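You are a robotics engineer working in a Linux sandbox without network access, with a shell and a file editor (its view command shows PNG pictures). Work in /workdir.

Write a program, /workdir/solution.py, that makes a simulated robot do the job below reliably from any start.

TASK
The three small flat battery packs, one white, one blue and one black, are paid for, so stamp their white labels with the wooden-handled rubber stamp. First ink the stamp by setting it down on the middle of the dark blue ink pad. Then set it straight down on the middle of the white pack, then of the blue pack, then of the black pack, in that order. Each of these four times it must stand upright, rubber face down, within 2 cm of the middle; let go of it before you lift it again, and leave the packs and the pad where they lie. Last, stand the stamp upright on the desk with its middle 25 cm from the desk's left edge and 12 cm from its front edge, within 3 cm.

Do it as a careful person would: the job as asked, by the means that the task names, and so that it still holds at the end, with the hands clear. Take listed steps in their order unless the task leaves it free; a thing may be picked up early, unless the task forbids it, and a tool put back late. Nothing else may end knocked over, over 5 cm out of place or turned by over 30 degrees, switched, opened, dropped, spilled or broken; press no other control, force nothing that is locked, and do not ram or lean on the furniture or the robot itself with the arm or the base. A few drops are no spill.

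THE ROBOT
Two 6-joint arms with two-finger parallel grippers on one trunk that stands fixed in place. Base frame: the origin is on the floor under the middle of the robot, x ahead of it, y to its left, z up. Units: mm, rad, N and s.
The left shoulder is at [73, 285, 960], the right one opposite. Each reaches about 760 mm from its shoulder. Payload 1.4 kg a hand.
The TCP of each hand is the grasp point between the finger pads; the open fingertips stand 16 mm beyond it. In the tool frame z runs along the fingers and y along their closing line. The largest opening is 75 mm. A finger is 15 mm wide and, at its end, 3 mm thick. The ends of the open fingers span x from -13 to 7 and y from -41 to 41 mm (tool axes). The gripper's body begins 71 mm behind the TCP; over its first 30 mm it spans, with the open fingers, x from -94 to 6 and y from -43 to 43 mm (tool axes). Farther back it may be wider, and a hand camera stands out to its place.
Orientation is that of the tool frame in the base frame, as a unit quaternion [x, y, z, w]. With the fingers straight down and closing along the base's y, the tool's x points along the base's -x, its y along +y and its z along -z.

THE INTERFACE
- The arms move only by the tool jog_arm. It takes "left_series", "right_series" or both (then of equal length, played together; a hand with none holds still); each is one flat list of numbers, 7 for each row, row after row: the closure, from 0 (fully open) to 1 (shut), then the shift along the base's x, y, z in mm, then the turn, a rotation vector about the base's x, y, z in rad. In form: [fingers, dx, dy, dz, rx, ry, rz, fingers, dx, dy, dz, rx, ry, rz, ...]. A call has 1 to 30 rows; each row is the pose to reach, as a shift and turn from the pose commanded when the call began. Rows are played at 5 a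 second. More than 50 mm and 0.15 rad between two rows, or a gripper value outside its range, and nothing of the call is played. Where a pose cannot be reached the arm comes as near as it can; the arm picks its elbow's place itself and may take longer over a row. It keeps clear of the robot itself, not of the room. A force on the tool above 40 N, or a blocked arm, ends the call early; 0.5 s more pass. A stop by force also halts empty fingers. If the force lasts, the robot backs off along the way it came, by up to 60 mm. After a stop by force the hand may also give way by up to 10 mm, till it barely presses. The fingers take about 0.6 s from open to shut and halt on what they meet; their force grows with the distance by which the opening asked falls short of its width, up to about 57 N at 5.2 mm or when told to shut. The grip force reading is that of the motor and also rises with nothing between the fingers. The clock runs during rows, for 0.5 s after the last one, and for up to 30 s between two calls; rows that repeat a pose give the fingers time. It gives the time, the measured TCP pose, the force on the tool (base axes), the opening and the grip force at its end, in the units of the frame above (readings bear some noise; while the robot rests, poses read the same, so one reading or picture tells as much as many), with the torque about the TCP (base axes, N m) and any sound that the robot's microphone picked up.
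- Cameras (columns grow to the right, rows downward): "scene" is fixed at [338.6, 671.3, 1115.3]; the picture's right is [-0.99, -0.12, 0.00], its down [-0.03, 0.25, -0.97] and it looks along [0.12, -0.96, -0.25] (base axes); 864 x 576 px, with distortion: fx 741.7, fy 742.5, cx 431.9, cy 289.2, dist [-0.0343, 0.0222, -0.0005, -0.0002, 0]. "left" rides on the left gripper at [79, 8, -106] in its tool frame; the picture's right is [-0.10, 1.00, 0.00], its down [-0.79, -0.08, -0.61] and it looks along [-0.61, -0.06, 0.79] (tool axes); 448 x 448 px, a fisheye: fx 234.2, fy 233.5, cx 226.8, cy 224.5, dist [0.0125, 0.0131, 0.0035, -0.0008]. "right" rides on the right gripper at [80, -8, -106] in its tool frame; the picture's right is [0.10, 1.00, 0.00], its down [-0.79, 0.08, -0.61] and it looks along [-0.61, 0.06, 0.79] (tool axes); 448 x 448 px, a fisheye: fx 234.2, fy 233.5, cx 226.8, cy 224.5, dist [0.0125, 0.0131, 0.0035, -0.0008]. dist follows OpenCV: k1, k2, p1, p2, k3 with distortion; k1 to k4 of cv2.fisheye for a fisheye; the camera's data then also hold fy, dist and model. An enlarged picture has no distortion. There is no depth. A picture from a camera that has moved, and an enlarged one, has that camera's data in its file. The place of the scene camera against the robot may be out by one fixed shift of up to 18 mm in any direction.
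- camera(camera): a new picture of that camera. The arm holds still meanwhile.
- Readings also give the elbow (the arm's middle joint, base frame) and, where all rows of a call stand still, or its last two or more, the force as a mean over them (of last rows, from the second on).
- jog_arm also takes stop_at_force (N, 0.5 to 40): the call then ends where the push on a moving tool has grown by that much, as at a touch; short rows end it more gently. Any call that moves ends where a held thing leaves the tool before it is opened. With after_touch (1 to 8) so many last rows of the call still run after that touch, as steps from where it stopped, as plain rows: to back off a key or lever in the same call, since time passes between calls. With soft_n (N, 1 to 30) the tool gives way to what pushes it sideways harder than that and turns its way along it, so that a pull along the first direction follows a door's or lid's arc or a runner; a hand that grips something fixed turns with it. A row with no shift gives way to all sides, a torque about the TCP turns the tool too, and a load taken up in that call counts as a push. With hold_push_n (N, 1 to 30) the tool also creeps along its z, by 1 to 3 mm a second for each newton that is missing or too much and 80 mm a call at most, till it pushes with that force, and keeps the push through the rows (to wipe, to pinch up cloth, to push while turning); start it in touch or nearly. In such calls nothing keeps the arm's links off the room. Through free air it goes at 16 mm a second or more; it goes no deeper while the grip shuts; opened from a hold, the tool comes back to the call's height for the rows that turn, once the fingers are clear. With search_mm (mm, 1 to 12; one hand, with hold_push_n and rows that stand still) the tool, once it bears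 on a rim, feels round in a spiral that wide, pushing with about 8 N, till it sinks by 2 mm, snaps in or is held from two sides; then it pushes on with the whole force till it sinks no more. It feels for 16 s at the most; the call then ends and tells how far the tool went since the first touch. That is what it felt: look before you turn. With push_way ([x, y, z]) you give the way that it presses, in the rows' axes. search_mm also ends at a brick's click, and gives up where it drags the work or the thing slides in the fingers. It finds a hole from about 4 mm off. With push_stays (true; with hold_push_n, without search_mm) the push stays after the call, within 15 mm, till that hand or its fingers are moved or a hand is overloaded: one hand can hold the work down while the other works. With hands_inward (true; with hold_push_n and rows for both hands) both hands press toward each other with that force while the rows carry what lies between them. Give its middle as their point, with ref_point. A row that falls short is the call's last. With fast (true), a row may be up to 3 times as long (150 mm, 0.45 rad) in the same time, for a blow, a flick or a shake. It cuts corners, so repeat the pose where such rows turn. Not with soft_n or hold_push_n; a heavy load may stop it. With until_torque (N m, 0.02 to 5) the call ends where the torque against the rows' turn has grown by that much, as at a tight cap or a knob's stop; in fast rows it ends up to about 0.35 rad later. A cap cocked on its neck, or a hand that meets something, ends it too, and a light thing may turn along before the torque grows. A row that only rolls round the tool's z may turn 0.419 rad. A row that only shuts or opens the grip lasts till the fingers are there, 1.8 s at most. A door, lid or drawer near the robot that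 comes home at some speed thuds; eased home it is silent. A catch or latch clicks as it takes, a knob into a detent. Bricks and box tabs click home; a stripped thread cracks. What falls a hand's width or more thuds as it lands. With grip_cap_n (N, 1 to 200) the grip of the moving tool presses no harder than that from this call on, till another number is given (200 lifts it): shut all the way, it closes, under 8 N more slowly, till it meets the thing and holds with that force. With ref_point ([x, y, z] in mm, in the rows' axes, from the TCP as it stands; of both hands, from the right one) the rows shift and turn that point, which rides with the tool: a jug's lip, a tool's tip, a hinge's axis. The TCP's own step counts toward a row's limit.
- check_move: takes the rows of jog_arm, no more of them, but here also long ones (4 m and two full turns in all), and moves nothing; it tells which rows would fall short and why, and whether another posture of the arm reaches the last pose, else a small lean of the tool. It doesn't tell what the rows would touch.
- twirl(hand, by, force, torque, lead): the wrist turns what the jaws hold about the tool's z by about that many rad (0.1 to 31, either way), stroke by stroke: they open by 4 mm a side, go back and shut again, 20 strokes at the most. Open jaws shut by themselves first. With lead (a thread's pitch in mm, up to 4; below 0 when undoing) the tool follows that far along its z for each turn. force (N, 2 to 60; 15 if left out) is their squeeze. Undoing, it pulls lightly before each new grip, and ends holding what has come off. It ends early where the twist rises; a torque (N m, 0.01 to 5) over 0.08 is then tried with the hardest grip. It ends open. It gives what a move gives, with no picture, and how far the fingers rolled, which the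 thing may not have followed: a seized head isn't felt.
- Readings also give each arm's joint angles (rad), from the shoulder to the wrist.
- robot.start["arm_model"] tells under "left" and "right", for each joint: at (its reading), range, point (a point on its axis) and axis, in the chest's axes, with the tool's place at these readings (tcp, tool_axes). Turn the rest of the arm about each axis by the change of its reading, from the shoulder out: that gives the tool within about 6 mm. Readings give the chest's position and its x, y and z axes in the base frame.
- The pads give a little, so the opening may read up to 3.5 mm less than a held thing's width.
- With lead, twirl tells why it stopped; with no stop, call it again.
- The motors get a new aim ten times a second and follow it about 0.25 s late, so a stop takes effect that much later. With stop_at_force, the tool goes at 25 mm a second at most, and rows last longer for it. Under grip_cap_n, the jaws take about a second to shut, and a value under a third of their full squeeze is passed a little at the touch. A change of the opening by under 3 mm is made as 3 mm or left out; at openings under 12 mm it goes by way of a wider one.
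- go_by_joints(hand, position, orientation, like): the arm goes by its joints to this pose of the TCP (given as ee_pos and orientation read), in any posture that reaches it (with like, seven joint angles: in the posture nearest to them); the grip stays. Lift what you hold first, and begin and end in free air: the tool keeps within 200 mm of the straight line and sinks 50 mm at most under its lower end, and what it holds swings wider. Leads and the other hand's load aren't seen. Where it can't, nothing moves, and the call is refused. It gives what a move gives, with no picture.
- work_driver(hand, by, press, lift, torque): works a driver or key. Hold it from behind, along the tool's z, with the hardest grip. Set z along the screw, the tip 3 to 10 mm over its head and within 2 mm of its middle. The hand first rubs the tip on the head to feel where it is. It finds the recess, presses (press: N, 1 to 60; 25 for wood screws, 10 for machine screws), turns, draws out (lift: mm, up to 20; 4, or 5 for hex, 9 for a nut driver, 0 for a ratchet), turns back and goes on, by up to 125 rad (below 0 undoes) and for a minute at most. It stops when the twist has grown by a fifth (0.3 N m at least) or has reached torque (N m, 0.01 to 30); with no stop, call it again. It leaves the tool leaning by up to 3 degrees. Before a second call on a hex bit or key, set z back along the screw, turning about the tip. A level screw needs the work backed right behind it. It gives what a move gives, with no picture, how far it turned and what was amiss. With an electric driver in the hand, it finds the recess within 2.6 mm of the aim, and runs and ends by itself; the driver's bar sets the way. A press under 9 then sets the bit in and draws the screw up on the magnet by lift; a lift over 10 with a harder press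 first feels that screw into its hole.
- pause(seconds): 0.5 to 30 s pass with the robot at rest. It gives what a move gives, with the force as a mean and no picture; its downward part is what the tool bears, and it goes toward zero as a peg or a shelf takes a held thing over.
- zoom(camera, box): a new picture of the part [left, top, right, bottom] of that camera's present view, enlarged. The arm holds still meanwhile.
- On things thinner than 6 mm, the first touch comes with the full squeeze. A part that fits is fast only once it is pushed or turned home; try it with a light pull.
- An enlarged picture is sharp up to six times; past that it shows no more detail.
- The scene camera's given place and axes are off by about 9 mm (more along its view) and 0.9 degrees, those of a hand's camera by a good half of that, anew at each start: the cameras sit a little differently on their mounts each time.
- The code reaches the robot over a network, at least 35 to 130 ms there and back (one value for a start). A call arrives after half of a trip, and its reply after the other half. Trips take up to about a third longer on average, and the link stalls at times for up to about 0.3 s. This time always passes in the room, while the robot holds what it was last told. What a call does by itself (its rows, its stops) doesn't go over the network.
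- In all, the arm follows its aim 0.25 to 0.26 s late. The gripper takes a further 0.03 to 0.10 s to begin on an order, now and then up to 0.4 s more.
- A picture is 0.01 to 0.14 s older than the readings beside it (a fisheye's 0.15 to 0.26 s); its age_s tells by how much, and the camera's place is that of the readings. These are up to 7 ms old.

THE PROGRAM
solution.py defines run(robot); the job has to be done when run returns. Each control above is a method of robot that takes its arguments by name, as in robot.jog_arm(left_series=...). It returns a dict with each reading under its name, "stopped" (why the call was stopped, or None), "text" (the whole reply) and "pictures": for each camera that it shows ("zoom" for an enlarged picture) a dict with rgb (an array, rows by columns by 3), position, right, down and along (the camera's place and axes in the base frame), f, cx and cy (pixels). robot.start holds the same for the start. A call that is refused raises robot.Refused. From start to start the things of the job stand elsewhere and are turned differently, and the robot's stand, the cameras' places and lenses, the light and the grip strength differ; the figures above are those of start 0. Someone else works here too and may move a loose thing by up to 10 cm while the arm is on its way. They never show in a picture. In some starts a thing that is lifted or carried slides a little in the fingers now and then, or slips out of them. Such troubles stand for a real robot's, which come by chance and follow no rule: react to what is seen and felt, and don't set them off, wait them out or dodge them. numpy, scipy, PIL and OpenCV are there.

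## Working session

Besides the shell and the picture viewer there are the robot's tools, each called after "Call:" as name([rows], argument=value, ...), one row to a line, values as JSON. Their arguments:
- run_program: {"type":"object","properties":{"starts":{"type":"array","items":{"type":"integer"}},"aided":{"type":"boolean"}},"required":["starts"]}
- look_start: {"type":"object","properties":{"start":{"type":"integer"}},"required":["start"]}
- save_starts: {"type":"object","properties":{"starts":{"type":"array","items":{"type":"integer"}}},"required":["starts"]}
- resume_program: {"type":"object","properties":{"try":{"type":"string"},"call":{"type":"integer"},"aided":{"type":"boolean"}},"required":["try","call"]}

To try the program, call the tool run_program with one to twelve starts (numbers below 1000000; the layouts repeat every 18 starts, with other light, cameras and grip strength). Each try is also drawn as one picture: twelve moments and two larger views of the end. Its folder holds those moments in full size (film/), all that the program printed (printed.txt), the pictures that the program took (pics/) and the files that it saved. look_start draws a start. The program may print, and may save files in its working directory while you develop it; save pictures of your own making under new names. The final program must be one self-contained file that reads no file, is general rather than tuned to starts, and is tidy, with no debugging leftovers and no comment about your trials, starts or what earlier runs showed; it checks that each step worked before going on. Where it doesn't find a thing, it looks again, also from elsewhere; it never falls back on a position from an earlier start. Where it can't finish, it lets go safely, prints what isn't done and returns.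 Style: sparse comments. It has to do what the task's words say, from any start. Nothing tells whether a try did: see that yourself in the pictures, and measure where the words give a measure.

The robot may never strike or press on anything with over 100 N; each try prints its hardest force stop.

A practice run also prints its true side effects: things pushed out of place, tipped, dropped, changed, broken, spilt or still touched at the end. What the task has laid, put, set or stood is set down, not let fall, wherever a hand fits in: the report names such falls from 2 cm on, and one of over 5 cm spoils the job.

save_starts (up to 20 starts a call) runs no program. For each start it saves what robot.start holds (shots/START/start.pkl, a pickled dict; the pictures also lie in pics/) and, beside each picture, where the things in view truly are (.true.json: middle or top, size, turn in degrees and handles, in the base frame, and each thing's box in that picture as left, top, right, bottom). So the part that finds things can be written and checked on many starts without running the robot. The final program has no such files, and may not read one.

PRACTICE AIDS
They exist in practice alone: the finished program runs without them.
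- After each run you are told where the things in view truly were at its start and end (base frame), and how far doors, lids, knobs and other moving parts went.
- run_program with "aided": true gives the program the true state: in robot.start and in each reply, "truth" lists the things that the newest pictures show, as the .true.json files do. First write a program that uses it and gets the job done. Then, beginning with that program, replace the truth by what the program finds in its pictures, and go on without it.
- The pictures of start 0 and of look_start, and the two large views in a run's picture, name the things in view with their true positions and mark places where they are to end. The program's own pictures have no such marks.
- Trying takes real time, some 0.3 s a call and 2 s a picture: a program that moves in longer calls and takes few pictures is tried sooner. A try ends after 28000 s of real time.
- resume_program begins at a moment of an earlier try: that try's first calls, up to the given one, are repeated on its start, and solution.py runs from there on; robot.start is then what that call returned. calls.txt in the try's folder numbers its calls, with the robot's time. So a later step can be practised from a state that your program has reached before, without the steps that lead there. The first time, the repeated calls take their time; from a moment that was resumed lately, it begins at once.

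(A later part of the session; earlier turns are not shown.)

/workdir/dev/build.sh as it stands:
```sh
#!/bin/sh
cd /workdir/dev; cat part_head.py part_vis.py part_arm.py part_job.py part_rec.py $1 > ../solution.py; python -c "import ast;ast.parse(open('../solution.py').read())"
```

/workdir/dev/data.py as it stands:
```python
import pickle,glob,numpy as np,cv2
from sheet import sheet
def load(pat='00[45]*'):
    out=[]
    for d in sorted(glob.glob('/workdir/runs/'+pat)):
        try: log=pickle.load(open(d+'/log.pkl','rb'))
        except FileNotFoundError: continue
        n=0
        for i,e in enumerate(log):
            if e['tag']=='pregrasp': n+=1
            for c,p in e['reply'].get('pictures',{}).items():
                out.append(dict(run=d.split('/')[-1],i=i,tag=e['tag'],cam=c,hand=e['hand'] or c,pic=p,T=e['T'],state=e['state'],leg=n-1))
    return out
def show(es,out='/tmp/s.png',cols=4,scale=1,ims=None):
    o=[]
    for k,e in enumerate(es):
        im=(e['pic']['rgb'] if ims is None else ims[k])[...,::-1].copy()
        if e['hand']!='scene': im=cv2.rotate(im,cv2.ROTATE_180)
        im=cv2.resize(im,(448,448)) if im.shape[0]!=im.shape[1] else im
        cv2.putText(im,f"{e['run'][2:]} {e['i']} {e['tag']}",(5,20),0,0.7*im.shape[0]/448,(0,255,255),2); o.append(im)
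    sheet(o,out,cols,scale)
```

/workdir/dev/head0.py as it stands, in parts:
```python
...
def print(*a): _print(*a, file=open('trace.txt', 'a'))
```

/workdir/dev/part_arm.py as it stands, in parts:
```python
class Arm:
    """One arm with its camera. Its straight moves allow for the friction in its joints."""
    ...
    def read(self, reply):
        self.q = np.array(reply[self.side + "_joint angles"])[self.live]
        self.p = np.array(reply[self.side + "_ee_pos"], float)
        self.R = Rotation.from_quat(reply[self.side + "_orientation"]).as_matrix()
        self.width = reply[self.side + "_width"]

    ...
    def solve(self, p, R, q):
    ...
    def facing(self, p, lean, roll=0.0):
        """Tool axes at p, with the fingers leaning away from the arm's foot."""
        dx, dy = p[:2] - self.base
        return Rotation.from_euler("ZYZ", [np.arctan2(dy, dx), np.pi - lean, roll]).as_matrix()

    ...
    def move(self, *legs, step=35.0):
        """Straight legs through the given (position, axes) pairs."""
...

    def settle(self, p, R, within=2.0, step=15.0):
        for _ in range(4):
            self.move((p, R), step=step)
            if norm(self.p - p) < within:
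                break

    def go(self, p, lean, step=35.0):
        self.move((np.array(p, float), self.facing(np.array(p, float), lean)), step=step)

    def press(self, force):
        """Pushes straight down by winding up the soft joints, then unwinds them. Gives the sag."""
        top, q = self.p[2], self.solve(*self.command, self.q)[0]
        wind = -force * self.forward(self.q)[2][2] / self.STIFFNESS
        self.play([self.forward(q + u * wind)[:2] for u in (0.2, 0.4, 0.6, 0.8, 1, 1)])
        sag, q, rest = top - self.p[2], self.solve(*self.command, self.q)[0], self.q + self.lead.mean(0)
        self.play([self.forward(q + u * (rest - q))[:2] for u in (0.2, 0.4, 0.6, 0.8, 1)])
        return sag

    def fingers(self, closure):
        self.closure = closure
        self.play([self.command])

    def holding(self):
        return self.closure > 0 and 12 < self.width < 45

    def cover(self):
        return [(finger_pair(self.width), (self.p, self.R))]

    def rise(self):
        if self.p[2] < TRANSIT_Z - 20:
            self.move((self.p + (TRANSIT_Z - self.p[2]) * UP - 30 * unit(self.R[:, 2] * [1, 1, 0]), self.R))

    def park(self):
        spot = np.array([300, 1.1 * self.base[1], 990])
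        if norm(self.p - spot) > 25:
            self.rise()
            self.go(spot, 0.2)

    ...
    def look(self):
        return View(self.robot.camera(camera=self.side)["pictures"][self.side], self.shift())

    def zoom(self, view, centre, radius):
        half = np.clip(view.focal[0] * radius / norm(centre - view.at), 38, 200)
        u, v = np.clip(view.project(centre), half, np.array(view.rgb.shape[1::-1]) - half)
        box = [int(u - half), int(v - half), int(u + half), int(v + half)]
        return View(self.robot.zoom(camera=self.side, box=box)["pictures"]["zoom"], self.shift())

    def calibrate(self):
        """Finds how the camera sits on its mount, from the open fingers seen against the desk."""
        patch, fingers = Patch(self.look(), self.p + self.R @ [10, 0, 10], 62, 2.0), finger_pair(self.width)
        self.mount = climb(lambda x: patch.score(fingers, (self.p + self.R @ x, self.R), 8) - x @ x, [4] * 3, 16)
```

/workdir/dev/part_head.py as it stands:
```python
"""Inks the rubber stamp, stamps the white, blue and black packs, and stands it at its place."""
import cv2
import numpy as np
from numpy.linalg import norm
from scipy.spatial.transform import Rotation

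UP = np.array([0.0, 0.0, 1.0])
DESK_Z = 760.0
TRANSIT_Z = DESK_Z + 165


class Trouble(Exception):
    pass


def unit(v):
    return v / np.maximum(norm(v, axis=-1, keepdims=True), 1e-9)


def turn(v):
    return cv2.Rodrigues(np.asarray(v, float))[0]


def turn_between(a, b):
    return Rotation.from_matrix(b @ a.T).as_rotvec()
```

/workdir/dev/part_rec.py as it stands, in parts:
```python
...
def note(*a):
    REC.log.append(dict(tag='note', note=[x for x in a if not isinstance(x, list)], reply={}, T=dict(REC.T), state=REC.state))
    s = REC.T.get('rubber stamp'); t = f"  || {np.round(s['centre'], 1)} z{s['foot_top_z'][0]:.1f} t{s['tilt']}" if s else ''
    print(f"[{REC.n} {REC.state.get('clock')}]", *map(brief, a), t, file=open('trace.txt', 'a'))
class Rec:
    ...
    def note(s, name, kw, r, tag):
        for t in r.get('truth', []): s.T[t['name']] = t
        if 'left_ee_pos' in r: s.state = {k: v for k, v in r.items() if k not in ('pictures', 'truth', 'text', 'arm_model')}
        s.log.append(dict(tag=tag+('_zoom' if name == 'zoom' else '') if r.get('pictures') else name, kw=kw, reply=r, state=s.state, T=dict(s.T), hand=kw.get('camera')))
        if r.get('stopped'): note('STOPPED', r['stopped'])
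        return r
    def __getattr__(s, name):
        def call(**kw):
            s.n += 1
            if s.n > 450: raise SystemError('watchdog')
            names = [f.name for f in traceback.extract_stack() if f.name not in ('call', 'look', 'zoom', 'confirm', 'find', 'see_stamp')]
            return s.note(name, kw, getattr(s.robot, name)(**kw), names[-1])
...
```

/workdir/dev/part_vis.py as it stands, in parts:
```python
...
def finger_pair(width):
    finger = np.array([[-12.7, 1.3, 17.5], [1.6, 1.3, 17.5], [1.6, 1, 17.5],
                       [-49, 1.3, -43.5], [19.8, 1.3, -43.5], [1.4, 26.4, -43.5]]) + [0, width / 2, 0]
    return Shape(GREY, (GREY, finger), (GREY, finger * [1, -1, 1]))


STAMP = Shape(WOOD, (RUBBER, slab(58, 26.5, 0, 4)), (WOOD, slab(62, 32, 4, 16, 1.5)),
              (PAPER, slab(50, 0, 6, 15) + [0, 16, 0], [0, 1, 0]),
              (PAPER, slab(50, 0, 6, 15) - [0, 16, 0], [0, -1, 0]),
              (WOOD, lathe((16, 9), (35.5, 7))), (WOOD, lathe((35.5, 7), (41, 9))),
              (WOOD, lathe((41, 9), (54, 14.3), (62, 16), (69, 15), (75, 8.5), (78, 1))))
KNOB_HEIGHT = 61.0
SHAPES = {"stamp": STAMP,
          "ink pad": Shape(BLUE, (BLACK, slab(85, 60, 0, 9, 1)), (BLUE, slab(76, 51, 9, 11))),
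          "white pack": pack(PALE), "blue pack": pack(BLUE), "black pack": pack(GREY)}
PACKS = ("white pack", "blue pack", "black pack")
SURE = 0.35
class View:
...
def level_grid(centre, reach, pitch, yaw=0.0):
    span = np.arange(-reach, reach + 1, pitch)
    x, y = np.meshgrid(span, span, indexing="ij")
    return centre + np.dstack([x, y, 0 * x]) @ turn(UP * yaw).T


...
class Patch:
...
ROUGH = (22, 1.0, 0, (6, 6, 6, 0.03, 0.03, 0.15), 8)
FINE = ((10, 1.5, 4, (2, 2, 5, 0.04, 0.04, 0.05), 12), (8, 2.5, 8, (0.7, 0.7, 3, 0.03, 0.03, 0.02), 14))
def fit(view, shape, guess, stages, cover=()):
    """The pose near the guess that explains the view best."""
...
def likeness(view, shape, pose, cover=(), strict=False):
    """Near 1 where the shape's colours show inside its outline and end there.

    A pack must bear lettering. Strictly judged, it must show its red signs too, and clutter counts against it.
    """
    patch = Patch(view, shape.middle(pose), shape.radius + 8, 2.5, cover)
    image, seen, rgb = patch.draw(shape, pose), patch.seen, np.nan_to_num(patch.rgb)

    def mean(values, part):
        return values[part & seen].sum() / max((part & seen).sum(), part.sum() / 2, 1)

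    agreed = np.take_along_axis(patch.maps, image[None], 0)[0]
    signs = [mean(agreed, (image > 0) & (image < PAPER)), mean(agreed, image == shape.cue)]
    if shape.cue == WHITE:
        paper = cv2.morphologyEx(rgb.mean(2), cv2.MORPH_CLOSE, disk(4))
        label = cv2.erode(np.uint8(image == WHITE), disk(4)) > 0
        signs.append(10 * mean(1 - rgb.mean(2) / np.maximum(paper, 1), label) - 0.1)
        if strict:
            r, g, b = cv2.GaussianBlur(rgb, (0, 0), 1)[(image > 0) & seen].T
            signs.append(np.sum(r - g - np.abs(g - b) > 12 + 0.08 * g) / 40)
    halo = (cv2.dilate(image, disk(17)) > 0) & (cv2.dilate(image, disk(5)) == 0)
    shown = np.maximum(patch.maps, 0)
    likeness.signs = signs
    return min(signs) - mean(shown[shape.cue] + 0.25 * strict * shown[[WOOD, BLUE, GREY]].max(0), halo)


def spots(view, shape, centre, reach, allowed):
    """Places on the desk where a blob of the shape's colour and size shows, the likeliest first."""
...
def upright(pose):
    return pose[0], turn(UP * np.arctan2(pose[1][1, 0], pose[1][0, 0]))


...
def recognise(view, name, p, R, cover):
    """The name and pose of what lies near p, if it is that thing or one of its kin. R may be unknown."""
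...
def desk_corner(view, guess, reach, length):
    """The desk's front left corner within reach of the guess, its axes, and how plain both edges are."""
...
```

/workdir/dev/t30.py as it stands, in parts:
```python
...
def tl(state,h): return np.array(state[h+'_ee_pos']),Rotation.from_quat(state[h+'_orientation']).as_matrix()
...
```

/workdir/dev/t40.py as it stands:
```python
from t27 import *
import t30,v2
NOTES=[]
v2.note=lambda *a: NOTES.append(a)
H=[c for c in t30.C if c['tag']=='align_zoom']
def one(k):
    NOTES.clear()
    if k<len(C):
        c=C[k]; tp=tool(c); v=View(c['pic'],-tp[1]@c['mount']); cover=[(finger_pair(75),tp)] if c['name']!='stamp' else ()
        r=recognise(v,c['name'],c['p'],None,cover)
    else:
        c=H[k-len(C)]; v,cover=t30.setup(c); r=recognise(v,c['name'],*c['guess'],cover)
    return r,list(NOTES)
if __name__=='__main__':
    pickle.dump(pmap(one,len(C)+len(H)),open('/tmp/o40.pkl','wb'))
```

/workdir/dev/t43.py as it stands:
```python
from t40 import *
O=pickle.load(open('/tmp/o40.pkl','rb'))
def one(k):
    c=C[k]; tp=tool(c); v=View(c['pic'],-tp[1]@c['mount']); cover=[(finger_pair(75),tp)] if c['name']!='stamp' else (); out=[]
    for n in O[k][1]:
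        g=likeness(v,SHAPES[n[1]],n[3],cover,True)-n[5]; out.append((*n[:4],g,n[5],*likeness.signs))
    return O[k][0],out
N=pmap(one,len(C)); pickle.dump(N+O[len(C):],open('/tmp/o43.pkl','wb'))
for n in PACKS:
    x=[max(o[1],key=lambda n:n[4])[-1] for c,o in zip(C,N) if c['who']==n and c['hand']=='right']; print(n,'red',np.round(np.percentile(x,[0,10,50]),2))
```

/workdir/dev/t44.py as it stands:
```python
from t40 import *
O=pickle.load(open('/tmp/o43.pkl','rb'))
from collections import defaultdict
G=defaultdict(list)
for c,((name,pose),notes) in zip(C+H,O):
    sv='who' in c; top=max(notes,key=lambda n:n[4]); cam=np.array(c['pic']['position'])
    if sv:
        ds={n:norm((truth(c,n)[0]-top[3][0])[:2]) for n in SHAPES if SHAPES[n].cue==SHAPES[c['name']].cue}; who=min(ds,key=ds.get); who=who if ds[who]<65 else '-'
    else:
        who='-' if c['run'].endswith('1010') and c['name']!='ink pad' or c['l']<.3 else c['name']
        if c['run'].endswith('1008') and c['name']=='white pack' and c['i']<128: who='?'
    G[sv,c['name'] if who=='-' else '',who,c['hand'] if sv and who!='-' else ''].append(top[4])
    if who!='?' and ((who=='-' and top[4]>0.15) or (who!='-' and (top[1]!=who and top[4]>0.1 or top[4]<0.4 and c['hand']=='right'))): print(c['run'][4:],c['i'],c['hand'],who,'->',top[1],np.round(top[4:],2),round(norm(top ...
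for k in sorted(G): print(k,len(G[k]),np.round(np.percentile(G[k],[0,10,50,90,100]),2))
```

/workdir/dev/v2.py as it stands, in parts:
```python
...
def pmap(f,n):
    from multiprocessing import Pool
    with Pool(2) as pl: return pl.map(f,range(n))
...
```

```bash
cd /workdir/dev; sed -i 's/r - g - np.abs(g - b) > 12/r - g - np.maximum(g - b, 0) > 12/' part_vis.py; python t43.py; python t44.py | grep -v "^(False\|^start1010 [0-9][0-9][0-9]\|^(True, '', "
python - <<'E'
import pickle,glob,numpy as np
log=pickle.load(open('/workdir/runs/013_start1000/log.pkl','rb'))
m=log[0]['reply']['arm_model']['right']
for k in m: print(k,np.round(m[k],2).tolist())
H=[];P=[];A=[]
for d in sorted(glob.glob('/workdir/runs/013*')):
    if d.endswith(('1009','1010')): continue
    for e in pickle.load(open(d+'/log.pkl','rb')):
        if e['tag']=='note':
            n=e['note']
            if n[0]=='held': H.append([n[1],np.linalg.norm(n[2]),n[3]])
            if n[0]=='pressed': P.append(n[1])
            if n[0]=='after': A.append([np.linalg.norm(n[2][:2]),n[2][2]])
print(np.round(np.percentile(H,[0,10,50,90,100],axis=0),2)); print(np.percentile(P,[0,10,50,90,100])); print(np.round(np.percentile(A,[0,10,50,90,100],axis=0),2))
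E
```

```text
white pack red [0.95 1.18 1.75]
blue pack red [2.12 2.53 2.85]
black pack red [2.   4.29 4.92]
start2007 44 left - -> black pack [0.82 0.   0.82 0.99 1.03 3.48] 632
start2016 58 left blue pack -> white pack [0.11 0.   0.18 0.37 0.25 0.95] 654
start1010 99 left - -> white pack [0.26 0.   0.4  0.95 1.24] 143
(True, 'ink pad', '-', '') 42 [-3.1  -2.83 -1.01 -0.11  0.01]
(True, 'stamp', '-', '') 14 [-2.77 -2.54 -1.66 -0.31  0.13]
(True, 'white pack', '-', '') 299 [-1.76 -0.73 -0.44 -0.1   0.82]
at [0.07, 0.33, 0.0, 1.61, 1.2, 1.56, 0.07]
range [[-2.58, 3.02], [-1.54, 2.06], [0.0, 0.0], [0.03, 3.05], [-1.54, 1.54], [0.03, 3.11], [-2.06, 2.06]]
point [[60.0, -300.0, -40.9], [79.9, -298.5, 0.0], [79.9, -298.5, 0.0], [166.3, -292.1, 249.4], [415.6, -273.7, 215.7], [455.0, -270.9, 141.7], [415.6, -273.5, 106.4]]
axis [[0.0, 0.0, 1.0], [-0.07, 1.0, 0.0], [0.0, 0.0, 0.0], [-0.07, 1.0, 0.0], [-0.07, 1.0, 0.0], [-1.0, -0.07, -0.0], [-0.0, 0.01, -1.0]]Traceback (most recent call last):
  File "<stdin>", line 4, in <module>
    return _wrapfunc(a, 'round', decimals=decimals, out=out)
    return _wrapit(obj, method, *args, **kwds)
    result = getattr(arr, method)(*args, **kwds)
numpy._core._exceptions._UFuncOutputCastingError: Cannot cast ufunc 'multiply' output from dtype('float64') to dtype('bool') with casting rule 'same_kind'
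```

```bash
cd /workdir/dev; python - <<'E'
import pickle,glob,numpy as np
H=[];P=[];A=[]
for d in sorted(glob.glob('/workdir/runs/013*')):
    if d.endswith(('1009','1010')): continue
    for e in pickle.load(open(d+'/log.pkl','rb')):
        if e['tag']=='note':
            n=e['note']
            if n[0]=='held': H.append([n[1],np.linalg.norm(n[2]),n[3]])
            if n[0]=='pressed': P.append(n[1])
            if n[0]=='after': A.append([np.linalg.norm(n[2][:2]),n[2][2]])
print(np.round(np.percentile(H,[0,10,50,90,100],axis=0),2)); print(np.percentile(P,[0,10,50,90,100])); print(np.round(np.percentile(A,[0,10,50,90,100],axis=0),2))
E
```

```text
[[0.47 0.14 0.07]
 [0.61 0.45 0.24]
 [0.71 1.23 0.69]
 [0.77 2.23 1.46]
 [0.85 3.25 2.19]]
[0.3 0.7 1.1 2.5 5.7]
[[ 0.53  7.06]
 [ 0.89  7.97]
 [ 2.12 10.63]
 [ 3.26 13.  ]
 [ 3.47 13.67]]
```

```bash
cd /workdir/dev; cat > part_job.py <<'E'

TARGETS = ("ink pad", *PACKS)
PLACE_FROM_CORNER = np.array([120.0, -250.0, 0.0])
LOOKOUTS = (("right", (430, -165, 1000)), ("left", (400, 130, 1000)), ("right", (440, -340, 1010)),
            ("right", (410, -20, 1000)), ("left", (400, 0, 1000)), ("right", (340, -200, 960)))
SIDEWAYS = Rotation.from_euler("ZYZ", [np.pi / 2, np.pi, 0]).as_matrix()
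KNOB_IN_HAND = np.array([-4.0, 0.0, -2.0])
CARRY_HEIGHT = 36.0


def reach_of(lean):
    return np.interp(np.degrees(lean), [45, 60], [655, 708])


class Job:
    def __init__(self, robot):
        self.failures = Trouble, robot.Refused
        self.arms = {side: Arm(robot, side) for side in ("left", "right")}
        self.arm, self.lean = self.arms["left"], 0.0
        self.poses, self.corner, self.lookouts = {}, None, deque(LOOKOUTS)
        self.grip = self.plumb = None  # in the tool frame: the stamp's pose, and its axis when taken
        self.floor = DESK_Z  # the desk's height as the holding arm reads it
        self.support = 0.0  # the height of what the stamp stands on

    def use(self, arm):
        for other in self.arms.values():
            if other is not arm:
                other.park()
        self.arm = arm

    def workspace(self, p):
        reach = np.min([norm(p[..., :2] - arm.base, axis=-1) for arm in self.arms.values()], 0)
        return (p[..., 0] > self.corner[0] - 15) & (p[..., 1] < self.corner[1] + 15) & (reach < 770)

    def inspect(self, view, names, p, R, cover):
        """Zooms in on a place; if one of these things of a kind lies there, notes its pose."""
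        shape = SHAPES[names[0]]
        close = self.arm.zoom(view, p + UP * shape.height / 2, shape.radius + 38)
        name, pose = recognise(close, names[0], p, R, cover)
        if name not in names:
            return {}
        self.poses[name] = upright(pose)
        return {name: pose}

    def search(self, view, names, centre, reach, cover):
        found = {}
        for cue in sorted({SHAPES[name].cue for name in names}):
            kind = [name for name in names if SHAPES[name].cue == cue]
            for p in spots(view, SHAPES[kind[0]], np.r_[centre[:2], DESK_Z], reach, self.workspace)[:10]:
                missing = [name for name in kind if name not in found]
                if missing:
                    found.update(self.inspect(view, missing, p, None, cover))
        return found

    def find(self, view, name, cover=()):
        """Looks for a thing where it was last seen, then round that place."""
        p, R = self.poses[name]
        return (self.inspect(view, [name], p, R, cover) or self.search(view, [name], p, 170, cover)).get(name)

    def survey(self, *needed):
        for side, spot in self.lookouts:
            if all(name in self.poses for name in needed):
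                break
            self.lookout(self.arms[side], spot)
            unknown = [name for name in SHAPES if name not in self.poses]
            self.search(self.arm.look(), unknown, self.corner + [170, -520, 0], 520, self.arm.cover())
        for name in needed:
            if name not in self.poses:
                raise Trouble(f"cannot find the {name}")

    def lookout(self, arm, spot):
        self.use(arm)
        arm.rise()
        arm.go(spot, 0.35)
        if arm.mount is None:
            arm.calibrate()
            note('mount', arm.side, arm.mount)

    def find_corner(self):
        arm = self.arms["left"]
        arm.go([380, 300, 960], 0.0)
        for x, y in ((470, 330), (420, 420), (450, 220), (340, 330)):
            arm.move((np.array([x, y, 950.0]), SIDEWAYS))
            plain, self.corner, _ = desk_corner(arm.look(), np.array([x - 70, y + 70, DESK_Z]), 160, 160)
            note('corner', plain, self.corner)
            if plain > 0.55:
                return
        raise Trouble("cannot find the desk's front left corner")

    def free_spot(self, near):
        """A spot on the desk's front strip, clear of the known things, that the present arm reaches."""
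        grid = level_grid(self.corner + [120, -450, 0], 400, 10.0).reshape(-1, 3)
        grid = grid[np.abs(grid[:, 0] - self.corner[0] - 120) < 65]
        cost = norm(grid - near, axis=1) + 1e4 * (norm(grid[:, :2] - self.arm.base, axis=1) > 620)
        for name, (p, _) in self.poses.items():
            cost += 20 * np.maximum(SHAPES[name].radius + 55 - norm(grid - p, axis=1), 0)
        return grid[cost.argmin()]

    def choose_arm(self, goal):
        """Takes the arm that reaches both the stamp and the goal best, and says whether it does."""
        ends = np.array([self.poses["stamp"][0], goal])[:, :2]
        far = {arm: norm(ends - arm.base, axis=1).max() for arm in self.arms.values()}
        arm = self.arm if far[self.arm] < 620 else min(far, key=far.get)
        reaches = far[arm] < reach_of(np.pi / 3) - 5
        if not reaches:
            arm = min(far, key=lambda arm: norm(ends[0] - arm.base))
        if arm.mount is None:
            self.lookout(arm, next(spot for side, spot in LOOKOUTS if side == arm.side))
        self.use(arm)
        self.lean = np.radians(np.interp(far[arm], [590, 670], [45, 60]))
        return reaches

    def see_stamp(self, view):
        pose = self.find(view, "stamp")
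        if not pose or pose[1][2, 2] < 0.96:
            del self.poses["stamp"]
            self.support = 0.0
            raise Trouble("the stamp does not stand where it should")
        return pose

    def take(self):
        """Closes in on the knob, looking after each step, then grips and lifts the stamp."""
        arm = self.arm
        knob = self.poses["stamp"][0] + KNOB_HEIGHT * UP
        stops = [(70, 50), (45, 10)] if norm(arm.p - knob) > 70 else []
        if stops:
            arm.rise()
        for back, up in stops + [(0, 0)] * 4:
            R = arm.facing(knob, self.lean)
            if back:
                arm.move((knob - back * R[:, 2] + up * UP, R))
            else:
                arm.settle(knob - R @ KNOB_IN_HAND, R)
            p, axes = self.see_stamp(arm.look())
            before, knob = knob, p + KNOB_HEIGHT * axes[:, 2]
            miss = (knob - arm.p) @ arm.R - KNOB_IN_HAND
            note('take', back, miss, knob - before)
            if norm(knob - before) > (25 if up < 50 else 60):
                self.support = 0.0
                raise Trouble("the stamp is not where it was")
            if norm(miss / [4, 2.5, 6]) < 1:
                break
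        if norm(miss / [7, 5, 10]) > 1:
            raise Trouble("the fingers do not settle round the knob")
        arm.fingers(1.0)
        note('closed', arm.width)
        if not arm.holding():
            raise Trouble("the fingers missed the knob")
        self.grip = (p - arm.p) @ arm.R, arm.R.T @ axes
        self.plumb = self.grip[1][:, 2]
        self.floor, self.support = p[2] - self.support, 0.0
        del self.poses["stamp"]
        self.hover(p, step=12)

    def held(self):
        return self.arm.p + self.arm.R @ self.grip[0], self.arm.R @ self.grip[1]

    def carrying(self, p):
        """Tool axes at p that keep the stamp upright, also if it has turned a little in the fingers."""
        slid = np.cross(self.grip[1][:, 2], self.plumb)
        return self.arm.facing(p, self.lean) @ turn(unit(slid) * np.clip(norm(slid) - 0.03, 0, 0.15))

    def hover(self, over, step=22):
        """Brings the foot of the held stamp to carrying height over a point."""
        arm = self.arm
        foot = np.r_[over[:2], self.floor + CARRY_HEIGHT]
        R = self.carrying(foot)
        p = foot - R @ self.grip[0]
        if norm(p[:2] - arm.base) > reach_of(self.lean):
            raise Trouble("the place is out of this arm's reach")
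        arm.move((p, R), step=step)
        if not arm.holding():
            raise Trouble("the stamp slipped out")

    def see_held(self, view):
        arm = self.arm
        pose = fit(view, STAMP, self.held(), (ROUGH, *FINE))
        note('held', likeness(view, STAMP, pose), (pose[0] - arm.p) @ arm.R - self.grip[0], np.degrees(norm(pose[1][:, 2] - self.held()[1][:, 2])), arm.width)
        if likeness(view, STAMP, pose) < SURE:
            raise Trouble("the stamp is not in the fingers as it should be")
        self.grip = (pose[0] - arm.p) @ arm.R, arm.R.T @ pose[1]
        return pose

    def align(self, name):
        """Hovers over a target; gives the way from the stamp's foot to the middle of its top."""
        arm, detours = self.arm, [(-120, 0), (-60, 90), (-60, -90)]
        over = self.poses[name][0]
        for _ in range(8):
            self.hover(over)
            view = arm.look()
            stamp = self.see_held(view)
            target = self.find(view, name, [(STAMP, stamp)] + arm.cover())
            if target:
                level = turn(np.cross(unit(stamp[1][:, 2] + target[1][:, 2]), UP))
                way = level @ (target[0] + SHAPES[name].height * target[1][:, 2] - stamp[0])
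                over = stamp[0] + way
                note('way', way, target[0][2] - self.floor, norm(turn_between(arm.R, self.carrying(over))))
                if norm(way[:2]) < 14 and norm(turn_between(arm.R, self.carrying(over))) < 0.09:
                    return way
            elif detours:
                out, aside = detours.pop(0)
                ahead = unit(arm.R[:, 2] * [1, 1, 0])
                over = self.poses[name][0] + out * ahead + aside * np.cross(UP, ahead)
            else:
                break
        del self.poses[name]
        self.lookouts.rotate(-1)
        raise Trouble(f"lost sight of the {name}")

    def set_down(self, way, force):
        """Moves the stamp's foot by the way, the last part straight down, presses and lets go."""
        arm = self.arm
        R = self.carrying(arm.p + way)
        aim = arm.p + way - 2.5 * unit(R[:, 2] * [1, 1, 0])
        arm.settle(aim + 7 * UP, R, step=8.0)
        note('low', arm.p - aim)
        arm.move((aim, R), step=4.0)
        note('touch', arm.p - aim)
        arm.press(force)
        note('pressed', arm.p - aim)
        self.poses["stamp"] = upright(self.held())
        arm.fingers(0.0)
        arm.move((arm.p - 45 * arm.R[:, 2] + 10 * UP, arm.facing(arm.p, self.lean)), step=15)

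    def stand_on_desk(self, spot):
        self.hover(spot)
        foot = self.see_held(self.arm.look())[0]
        self.set_down(np.r_[spot[:2], self.floor] - foot, 3.0)
        self.see_stamp(self.arm.look())

    def fetch(self, goal):
        """Picks the stamp up with an arm that can take it to the goal, handing it on if need be."""
        if not self.choose_arm(goal):
            self.take()
            self.stand_on_desk(self.free_spot(self.corner * [1, 0, 1]))
            if not self.choose_arm(goal):
                raise Trouble("neither arm reaches that far")
        self.take()

    def stamp_on(self, name):
        self.survey("stamp", name)
        self.fetch(self.poses[name][0])
        self.set_down(self.align(name), 5.0)
        view = self.arm.look()
        stamp = self.see_stamp(view)
        self.inspect(view, [name], *self.poses[name], [(STAMP, stamp)] + self.arm.cover())
        offset = stamp[0] - self.poses[name][0]
        note('after', name, offset)
        self.support = SHAPES[name].height if offset[2] > 4 else 0.0
        if norm(offset[:2]) > 14 or not self.support:
            raise Trouble(f"the stamp does not stand on the middle of the {name}")

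    def measure_place(self):
        """The stamp's offset from its place, from one picture of it and of both desk edges."""
        arm = self.arms["left"]
        self.use(arm)
        arm.rise()
        arm.move((self.corner + [45, -70, 240], turn([0, -0.2, 0]) @ turn([-0.2, 0, 0]) @ SIDEWAYS))
        view, standing = arm.look(), self.poses["stamp"]
        plain, corner, axes = desk_corner(view, self.corner, 70, 240)
        sight = self.see_stamp(view)[0] - view.at
        self.poses["stamp"] = standing
        foot = view.at + sight * (DESK_Z - view.at[2]) / sight[2]
        note('measure', plain, corner, foot, (foot - corner) @ axes)
        if plain < 0.5:
            raise Trouble("cannot see the desk's edges")
        return (foot - corner) @ axes - PLACE_FROM_CORNER

    def put_away(self):
        self.survey("stamp")
        place, miss = self.corner + PLACE_FROM_CORNER, None
        for _ in range(4):
            self.fetch(place)
            self.stand_on_desk(place if miss is None else self.held()[0] - miss)
            miss = self.measure_place()
            if norm(miss) < 15:
                return
        raise Trouble("the stamp does not get to its place")

    def recover(self):
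        """Sets a held stamp down on a free spot and draws the open hand clear."""
        if self.arm.holding():
            spot = self.free_spot(self.held()[0])
            self.hover(spot)
            self.set_down(np.r_[spot[:2], self.floor] - self.held()[0], 3.0)
        self.arm.rise()
        if self.arm.closure:
            self.arm.fingers(0.0)

    def withdraw(self):
        self.recover()
        for arm in self.arms.values():
            arm.park()

    def insist(self, step, *args):
        for attempt in range(7):
            try:
                if attempt:
                    self.recover()
                step(*args)
                return True
            except self.failures as failure:
                print(f"Setback: {failure}")
                note('SETBACK', str(failure))
        return False


def run(robot):
    job = Job(robot)
    steps = [("find the desk's corner", job.find_corner),
             *((f"set the stamp on the {name}", job.stamp_on, name) for name in TARGETS),
             ("stand the stamp at its place", job.put_away)]
    while steps and job.insist(*steps[0][1:]):
        print(f"Done: {steps.pop(0)[0]}")
    if not job.insist(job.withdraw):
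        steps.append(("draw the hands clear",))
    if steps:
        print(f"Not done: {'; '.join(step[0] for step in steps)}")
E
python - <<'E'
s=open('part_head.py').read()
s=s.replace('import cv2\n','from collections import deque\n\nimport cv2\n',1)
open('part_head.py','w').write(s)
s=open('part_arm.py').read()
s=s.replace('''        """Pushes straight down by winding up the soft joints, then unwinds them. Gives the sag."""
        top, q = self.p[2], self.solve(*self.command, self.q)[0]
''','''        """Pushes straight down by winding up the soft joints, then unwinds them."""
        q = self.solve(*self.command, self.q)[0]
''').replace('''        sag, q, rest = top - self.p[2], self.solve(*self.command, self.q)[0], self.q + self.lead.mean(0)
''','''        q, rest = self.solve(*self.command, self.q)[0], self.q + self.lead.mean(0)
''').replace('''        return sag
''','').replace('''    def settle(self, p, R, within=2.0, step=15.0):''','''    def settle(self, p, R, step=15.0):''').replace('if norm(self.p - p) < within:','if norm(self.p - p) < 2:').replace('''    def go(self, p, lean, step=35.0):
        self.move((np.array(p, float), self.facing(np.array(p, float), lean)), step=step)
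''','''    def go(self, p, lean):
        p = np.array(p, float)
        self.move((p, self.facing(p, lean)))
''')
open('part_arm.py','w').write(s)
s=open('part_rec.py').read()
s=s.replace("'confirm', 'find', 'see_stamp')","'inspect', 'search', 'find', 'see_stamp')").replace("s.n > 450","s.n > 700")
open('part_rec.py','w').write(s)
E
./build.sh
```

```text
(no output)
```

Call:
run_program(starts=[1009,1010,1008,1006])

```text
start 1009: the program ran to its end; ended at 214 s after 178 calls; force stops 0; side effects: none; picture: runs/016_start1009/film.png
truly, at the start (base frame, mm): rubber stamp middle [478.0, -123.0, 799.0], turned -90.0 degrees; open ink pad middle [567.0, -33.0, 765.0], turned 114.0 degrees; white cell pack middle [554.0, -269.0, 765.0], turned -45.0 degrees; blue cell pack middle [408.0, -138.0, 765.0], turned 21.0 degrees; black cell pack middle [420.0, -291.0, 765.0], turned 82.0 degrees; repair desk middle [740.0, -400.0, 380.0], turned -90.0 degrees; screw dish middle [665.0, -165.0, 772.0], turned -90.0 degrees; repair card middle [660.0, 30.0, 760.0], turned -86.0 degrees
truly, at the end (base frame, mm): rubber stamp middle [467.0, 142.0, 799.0], turned -67.0 degrees; open ink pad middle [567.0, -33.0, 765.0], turned 114.0 degrees; white cell pack middle [554.0, -269.0, 765.0], turned -45.0 degrees; blue cell pack middle [409.0, -137.0, 765.0], turned 21.0 degrees; black cell pack middle [420.0, -291.0, 765.0], turned 82.0 degrees; repair desk middle [740.0, -400.0, 380.0], turned -90.0 degrees
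truly, parts that move: parts scale tare button slides from 0 (shut) to 2 (open) mm: -0 at the start, -0 to -0 on the way, -0 at the end; inner thumbstick turns from 0 (shut) to 22 (open) degrees: 0 at the start, 0 to 0 on the way, 0 at the end; charge key slides from 0 (shut) to 2 (open) mm: -0 at the start, -0 to -0 on the way, -0 at the end; store key slides from 0 (shut) to 2 (open) mm: -0 at the start, -0 to -0 on the way, -0 at the end; left trigger turns from 0 (shut) to 18 (open) degrees: -0 at the start, -0 to -0 on the way, -0 at the end; right trigger turns from 0 (shut) to 18 (open) degrees: -0 at the start, -0 to -0 on the way, -0 at the end
Done: find the desk's corner
Done: set the stamp on the ink pad
Done: set the stamp on the white pack
Done: set the stamp on the blue pack
Done: set the stamp on the black pack
Done: stand the stamp at its place

start 1010: the program ran to its end; ended at 191 s after 151 calls; force stops 0; side effects: none; picture: runs/016_start1010/film.png
truly, at the start (base frame, mm): rubber stamp middle [462.0, 72.0, 799.0], turned -90.0 degrees; open ink pad middle [570.0, -9.0, 765.0], turned -70.0 degrees; white cell pack middle [523.0, -292.0, 765.0], turned 7.0 degrees; blue cell pack middle [452.0, -211.0, 765.0], turned 130.0 degrees; black cell pack middle [379.0, -206.0, 765.0], turned 170.0 degrees; repair desk middle [740.0, -400.0, 380.0], turned -90.0 degrees; brass screw middle [653.0, -180.0, 775.0], turned 94.0 degrees; brass screw middle [654.0, -162.0, 775.0], turned -156.0 degrees; screw dish middle [665.0, -165.0, 772.0], turned -90.0 degrees; brass screw middle [678.0, -168.0, 775.0], turned -36.0 degrees; brass screw middle [676.0, -151.0, 775.0], turned -106.0 degrees
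truly, at the end (base frame, mm): rubber stamp middle [468.0, 143.0, 799.0], turned -85.0 degrees; open ink pad middle [570.0, -9.0, 765.0], turned -70.0 degrees; white cell pack middle [524.0, -292.0, 765.0], turned 8.0 degrees; blue cell pack middle [452.0, -211.0, 765.0], turned 130.0 degrees; black cell pack middle [379.0, -206.0, 765.0], turned 170.0 degrees; repair desk middle [740.0, -400.0, 380.0], turned -90.0 degrees; brass screw middle [653.0, -180.0, 775.0], turned 94.0 degrees; brass screw middle [654.0, -162.0, 775.0], turned -156.0 degrees
truly, parts that move: parts scale tare button slides from 0 (shut) to 2 (open) mm: -0 at the start, -0 to -0 on the way, -0 at the end; charge key slides from 0 (shut) to 2 (open) mm: -0 at the start, -0 to -0 on the way, -0 at the end
Done: find the desk's corner
Done: set the stamp on the ink pad
Done: set the stamp on the white pack
Done: set the stamp on the blue pack
Done: set the stamp on the black pack
Done: stand the stamp at its place

start 1008: the program ran to its end; ended at 226 s after 194 calls; force stops 0; side effects: none; picture: runs/016_start1008/film.png
truly, at the start (base frame, mm): rubber stamp middle [483.0, -208.0, 799.0], turned -90.0 degrees; open ink pad middle [598.0, -33.0, 765.0], turned -90.0 degrees; white cell pack middle [632.0, -334.0, 765.0], turned 75.0 degrees; blue cell pack middle [567.0, -311.0, 765.0], turned 124.0 degrees; black cell pack middle [454.0, -286.0, 765.0], turned -10.0 degrees; repair desk middle [790.0, -450.0, 380.0], turned -90.0 degrees; screw dish middle [715.0, -215.0, 772.0], turned -90.0 degrees
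truly, at the end (base frame, mm): rubber stamp middle [511.0, 109.0, 799.0], turned -61.0 degrees; open ink pad middle [598.0, -33.0, 765.0], turned -90.0 degrees; white cell pack middle [632.0, -334.0, 765.0], turned 75.0 degrees; blue cell pack middle [568.0, -311.0, 765.0], turned 124.0 degrees; black cell pack middle [455.0, -286.0, 765.0], turned -10.0 degrees; repair desk middle [790.0, -450.0, 380.0], turned -90.0 degrees
truly, parts that move: parts scale tare button slides from 0 (shut) to 2 (open) mm: -0 at the start, -0 to -0 on the way, -0 at the end; inner thumbstick turns from 0 (shut) to 22 (open) degrees: 0 at the start, 0 to 0 on the way, 0 at the end; charge key slides from 0 (shut) to 2 (open) mm: -0 at the start, -0 to -0 on the way, -0 at the end
Done: find the desk's corner
Done: set the stamp on the ink pad
Done: set the stamp on the white pack
Done: set the stamp on the blue pack
Done: set the stamp on the black pack
Done: stand the stamp at its place

start 1006: the program ran to its end; ended at 208 s after 160 calls; force stops 0; side effects: none; picture: runs/016_start1006/film.png
truly, at the start (base frame, mm): rubber stamp middle [579.0, -50.0, 799.0], turned -90.0 degrees; open ink pad middle [657.0, -84.0, 765.0], turned 67.0 degrees; white cell pack middle [697.0, -330.0, 765.0], turned -177.0 degrees; blue cell pack middle [611.0, -355.0, 765.0], turned 18.0 degrees; black cell pack middle [543.0, -145.0, 765.0], turned -5.0 degrees; repair desk middle [840.0, -450.0, 380.0], turned -90.0 degrees
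truly, at the end (base frame, mm): rubber stamp middle [574.0, 91.0, 799.0], turned -78.0 degrees; open ink pad middle [657.0, -84.0, 765.0], turned 67.0 degrees; white cell pack middle [699.0, -330.0, 765.0], turned -177.0 degrees; blue cell pack middle [614.0, -355.0, 765.0], turned 18.0 degrees; black cell pack middle [545.0, -145.0, 765.0], turned -5.0 degrees; repair desk middle [840.0, -450.0, 380.0], turned -90.0 degrees
truly, parts that move: parts scale tare button slides from 0 (shut) to 2 (open) mm: -0 at the start, -0 to -0 on the way, -0 at the end; charge key slides from 0 (shut) to 2 (open) mm: -0 at the start, -0 to -0 on the way, -0 at the end
Done: find the desk's corner
Done: set the stamp on the ink pad
Done: set the stamp on the white pack
Done: set the stamp on the blue pack
Done: set the stamp on the black pack
Done: stand the stamp at its place
```

```bash
cd /workdir/dev; grep -h "after\|measure\|SETB\|STOP\| way " ../runs/016_*/trace.txt | cut -c1-150; echo; grep -B3 "after" ../runs/016_start1008/trace.txt | cut -c1-170
```

```text
[26 34.6] way [  3.1 -11.9 -26.9] -2.73 0.02 
[38 48.2] after ink pad [ 0.9 -1.9 11.9] 
[53 64.5] way [  9.1  -7.3 -23.9] -0.47 0.02 
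[62 75.6] after white pack [-1.   1.4  8.3] 
[71 85.4] way [  7.3  -2.9 -27. ] -1.61 0.01 
[80 96.1] after blue pack [2.2 2.1 9.4] 
[88 106.3] way [  4.2  -3.6 -27. ] -1.03 0.01 
[98 118.5] after black pack [-1.2  2.7  9.6] 
[125 157.2] measure 0.84 [449.6 359.5 760. ] [553.6 126.2 760. ] [ 108.6 -231.2    0. ] 
[159 201.3] measure 0.85 [447.6 357.5 760. ] [564.9 104.5 760. ] [ 119.8 -251.9    0. ] 
[27 36.5] way [  5.3 -18.4 -22.9] 0.18 0.02 
[30 38.6] way [  5.4   1.7 -14.3] 2.64 0.02 
[40 49.5] after ink pad [-0.7 -2.5 12. ] 
[58 65.4] way [  9.7 -18.8 -23. ] -0.84 0.04 
[61 69.3] way [ -0.   -1.1 -23.5] 0.03 0.00 
[71 80.7] after white pack [0.8 2.4 8.9] 
[87 94.2] way [  7.1 -10.3 -26.2] -2.93 0.02 
[97 105.5] after blue pack [ 0.2  2.9 10.9] 
[114 120.5] way [  9.6 -10.9 -27.1] -2.30 0.03 
[117 122.7] way [ -1.5  -0.5 -28.5] -2.42 0.00 
[127 133.9] after black pack [ 1.4  2.2 10.5] 
[154 170.9] measure 0.91 [400.7 332.  760. ] [539.   59.4 760. ] [ 130.1 -276.6    0. ] 
[193 219.3] measure 0.89 [398.5 337.9 760. ] [521.4 100.6 760. ] [ 113.3 -242.     0. ] 
[29 35.0] way [-20.4  -4.3 -24.8] -1.98 0.01 
[32 37.2] way [  2.5   1.  -20.9] 0.65 0.01 
[44 50.3] after ink pad [ 2.1  2.9 11.8] 
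[57 64.5] way [-12.4 -10.7 -28.1] -3.38 0.02 
[60 66.7] way [ -0.1   0.  -27.9] -1.58 0.01 
[69 76.8] after white pack [ 0.3  2.3 10.3] 
[81 88.6] way [-13.5  -6.4 -27.9] -3.49 0.01 
[84 90.7] way [  2.6   1.  -28.3] -3.17 0.01 
[93 100.9] after blue pack [ 2.4  0.  15.6] 
[106 113.9] way [-10.8 -13.2 -25.8] -1.18 0.04 
[109 116.2] way [  2.   -1.9 -25.4] -0.59 0.01 
[121 129.2] after black pack [-0.4  1.  11.8] 
[145 165.6] measure 0.90 [362.  401.1 760. ] [485.1 133.2 760. ] [ 131.  -264.1    0. ] 
[177 208.0] measure 0.89 [358.  403.2 760. ] [468.1 143.6 760. ] [ 115.3 -257.4    0. ] 
[27 33.8] way [  7.1 -15.8 -23.5] -1.37 0.03 
[30 35.9] way [  0.8   0.7 -21.7] -0.40 0.01 
[40 46.9] after ink pad [ 0.2 -0.9 11.5] 
[49 57.9] way [ -8.2  -8.9 -27. ] -0.16 0.02 
[58 68.4] after white pack [0.3 2.7 8.2] 
[68 78.6] way [ -5.   -3.6 -25.8] 0.20 0.01 
[78 89.8] after blue pack [-0.7  3.  10. ] 
[87 99.1] way [  1.2   0.3 -32.1] -5.24 0.00 
[97 110.7] after black pack [ 6.   3.8 13.7] 
[117 143.4] measure 0.97 [338.1 401.9 760. ] [438.  161.1 760. ] [ 104.7 -238.7    0. ] 
[150 184.4] measure 0.96 [342.  399.7 760. ] [451.6 147.5 760. ] [ 117.2 -248.9    0. ] 

[35 46.5] pressed [ 1.8  0.2 -0.4] 
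[39 49.5] recognise stamp [603.6 -32.9 769.2] [599.8 -30.  769.3] 0.87 0.00 0.87 0.87 
[40 49.5] recognise ink pad [601.7 -31.4 758.5] [600.5 -27.5 757.3] 0.75 0.00 0.83 0.75 
[40 49.5] after ink pad [-0.7 -2.5 12. ] 
--
[71 80.7] recognise white pack [ 636.9 -336.   758.7] [ 651.2 -330.   755.4] -0.11 0.00 -0.04 0.00 -0.10 
[71 80.7] recognise blue pack [ 636.9 -336.   758.7] [ 664.8 -334.2  758.6] -0.12 0.00 0.00 0.00 -0.10 
[71 80.7] recognise black pack [ 636.9 -336.   758.7] [ 658.8 -338.8  788.3] -0.55 0.38 0.73 -0.16 0.19 
[71 80.7] after white pack [0.8 2.4 8.9] 
--
[97 105.5] recognise white pack [ 574.3 -307.2  755.8] [ 602.3 -323.9  775.5] 0.61 0.00 0.62 0.94 0.91 
[97 105.5] recognise blue pack [ 574.3 -307.2  755.8] [ 571.3 -306.1  758.8] -0.10 0.00 0.42 0.04 -0.10 
[97 105.5] recognise black pack [ 574.3 -307.2  755.8] [ 584.4 -294.1  755.5] -0.10 0.00 -0.06 0.00 -0.10 
[97 105.5] after blue pack [ 0.2  2.9 10.9] 
--
[127 133.9] recognise white pack [ 460.1 -282.5  754.6] [ 486.8 -276.6  749.9] -0.10 0.00 0.09 0.00 -0.10 
[127 133.9] recognise blue pack [ 460.1 -282.5  754.6] [ 455.3 -279.4  758.4] 0.02 0.00 0.02 0.30 0.26 
[127 133.9] recognise black pack [ 460.1 -282.5  754.6] [ 453.7 -279.9  761. ] 0.22 0.00 0.75 0.27 0.22 
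[127 133.9] after black pack [ 1.4  2.2 10.5] 
```

View /workdir/runs/016_start1010/film.png

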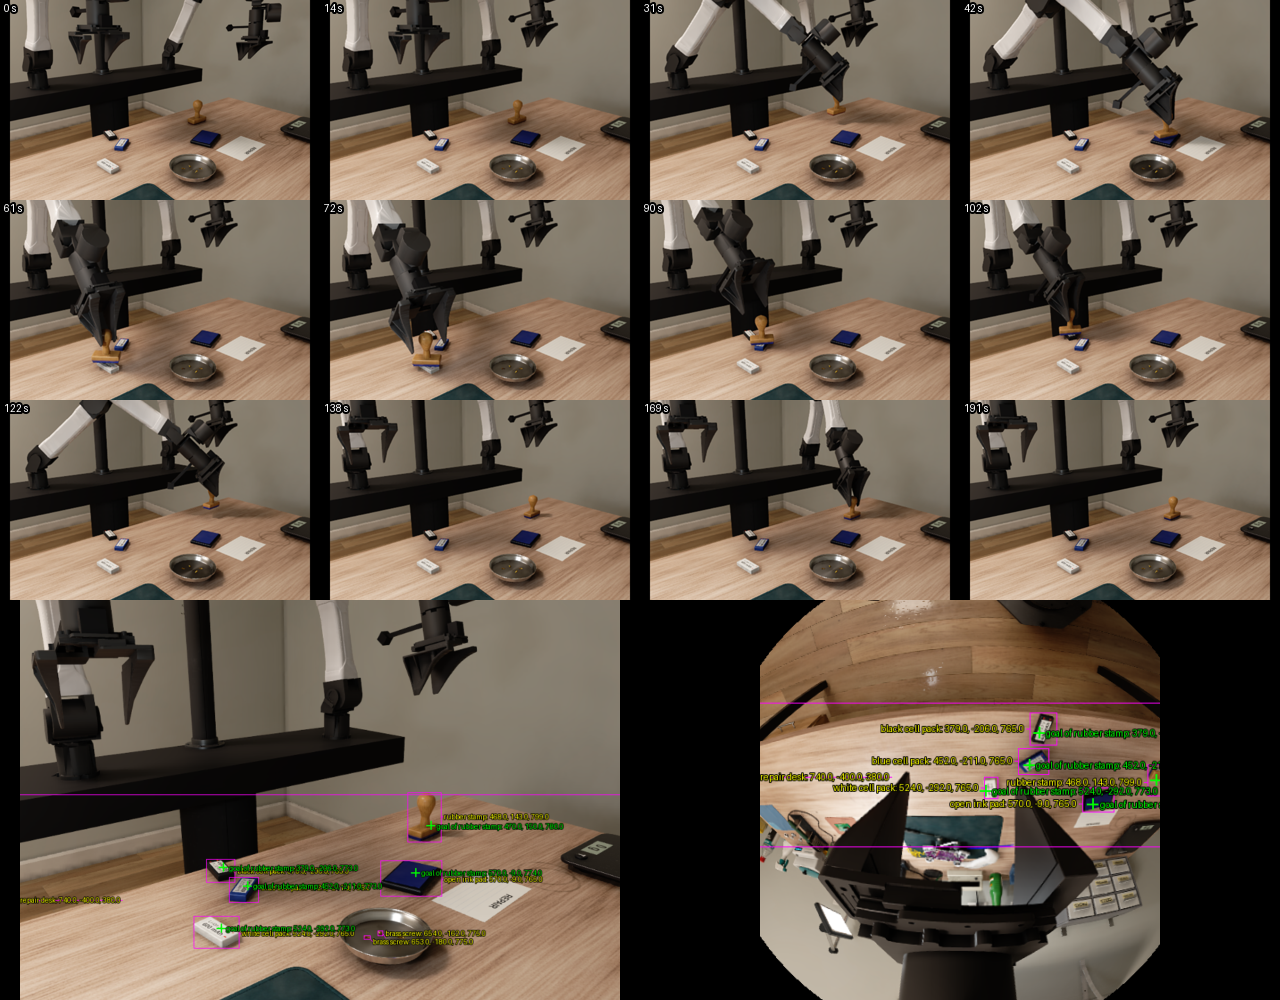

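```bash
cd /workdir/dev; cat > t45.py <<'E'
from v2 import *
import v2
from t30 import tl
NOTES=[]; v2.note=lambda *a: NOTES.append(a)
A=[]
for d in sorted(glob.glob('/workdir/runs/01[236]_*')):
    try: log=pickle.load(open(d+'/log.pkl','rb'))
    except Exception: continue
    mounts={}; last={}; z=None
    for i,e in enumerate(log[:700]):
        if e['tag']=='stamp_on_zoom' and log[i-1]['tag']=='stamp_on': z=e; zi=i
        if e['tag']=='note':
            n=e['note']
            if n[0]=='mount': mounts[n[1]]=n[2]
            if n[0] in('confirm','recognise') and (n[4]>0.35) and (n[1]=='stamp' or z is None): last[n[1]]=n[3]
            if n[0]=='after': A.append((d[14:],n[1],z,mounts[z['hand']],last['stamp'],upright(last[n[1]]))); z=None
def one(k):
    run,name,z,mount,s,t=A[k]; tp=tl(z['state'],z['hand']); NOTES.clear()
    got,pose=recognise(View(z['reply']['pictures']['zoom'],-tp[1]@mount),name,*t,[(STAMP,s),(finger_pair(75),tp)])
    return got,pose,max(n[4] for n in NOTES if n[1]==name)
O=pmap(one,len(A))
for n in TARGETS:
    print(n,[(round(norm((p[0]-a[4][0])[:2])),round((a[4][0]-p[0])[2]),round(g,2)) for a,(got,p,g) in zip(A,O) if a[1]==n and got==n], sum(a[1]==n for a in A))
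E
python t45.py | sed 's/np.float64//g'
```

```text
ink pad [(1, 13, (0.71)), (0, 15, (0.8)), (2, 12, (0.79)), (3, 14, (0.83)), (2, 13, (0.71)), (4, 16, (0.72)), (1, 13, (0.72)), (2, 12, (0.55)), (2, 12, (0.74)), (3, 12, (0.76)), (1, 12, (0.81)), (3, 11, (0.82)), (1, 11, (0.77)), (2, 11, (0.73)), (2, 12, (0.74)), (4, 12, (0.8)), (1, 11, (0.76))] 17
white pack [] 16
blue pack [(2, 12, (0.39)), (1, 15, (0.61))] 16
black pack [(8, 13, (0.55))] 16
```

```bash
cd /workdir/dev; cat > tail3.py <<'E'

RNG = np.random.default_rng()
def jolt(job, name):
    p, R = job.poses[name]; a = RNG.uniform(0, 6.28); d = RNG.uniform(60, 100) * np.array([np.cos(a), np.sin(a), 0])
    if min(norm((p + d)[:2] - arm.base) for arm in job.arms.values()) > 690 or (p + d)[0] < job.corner[0] + 20: d = -d
    job.poses[name] = p + d, turn(UP * RNG.uniform(-0.6, 0.6)) @ R; note('JOLT', name, d)
DONE = set(); DROP = TARGETS[RNG.integers(4)]; CUR = [None]
_on, _align, _play = Job.stamp_on, Job.align, Arm.play
def stamp_on(self, name):
    self.survey('stamp', name)
    if name not in DONE:
        if not DONE: jolt(self, 'stamp')
        DONE.add(name); jolt(self, name)
    _on(self, name)
def align(self, name):
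    if name == DROP and 'drop' not in DONE: CUR[0] = True; DONE.add('drop')
    return _align(self, name)
def play(self, poses, **o):
    if CUR[0]:
        CUR[0] = None; k = int(len(poses) * RNG.uniform(0.2, 0.8)); p0, R0 = self.command; part = poses[:min(k + 3, 30)]
        rows = np.array([[1.0 if i < k else 0.45, *(p - p0), *turn_between(R0, R)] for i, (p, R) in enumerate(part)])
        self.read(self.robot.jog_arm(**{self.side + "_series": rows.ravel().tolist()})); self.command = part[-1]
        _play(self, [self.command]); note('DROPPED', self.width); return False
    return _play(self, poses, **o)
Job.stamp_on, Job.align, Arm.play = stamp_on, align, play
E
./build.sh tail3.py
```

```text
(no output)
```

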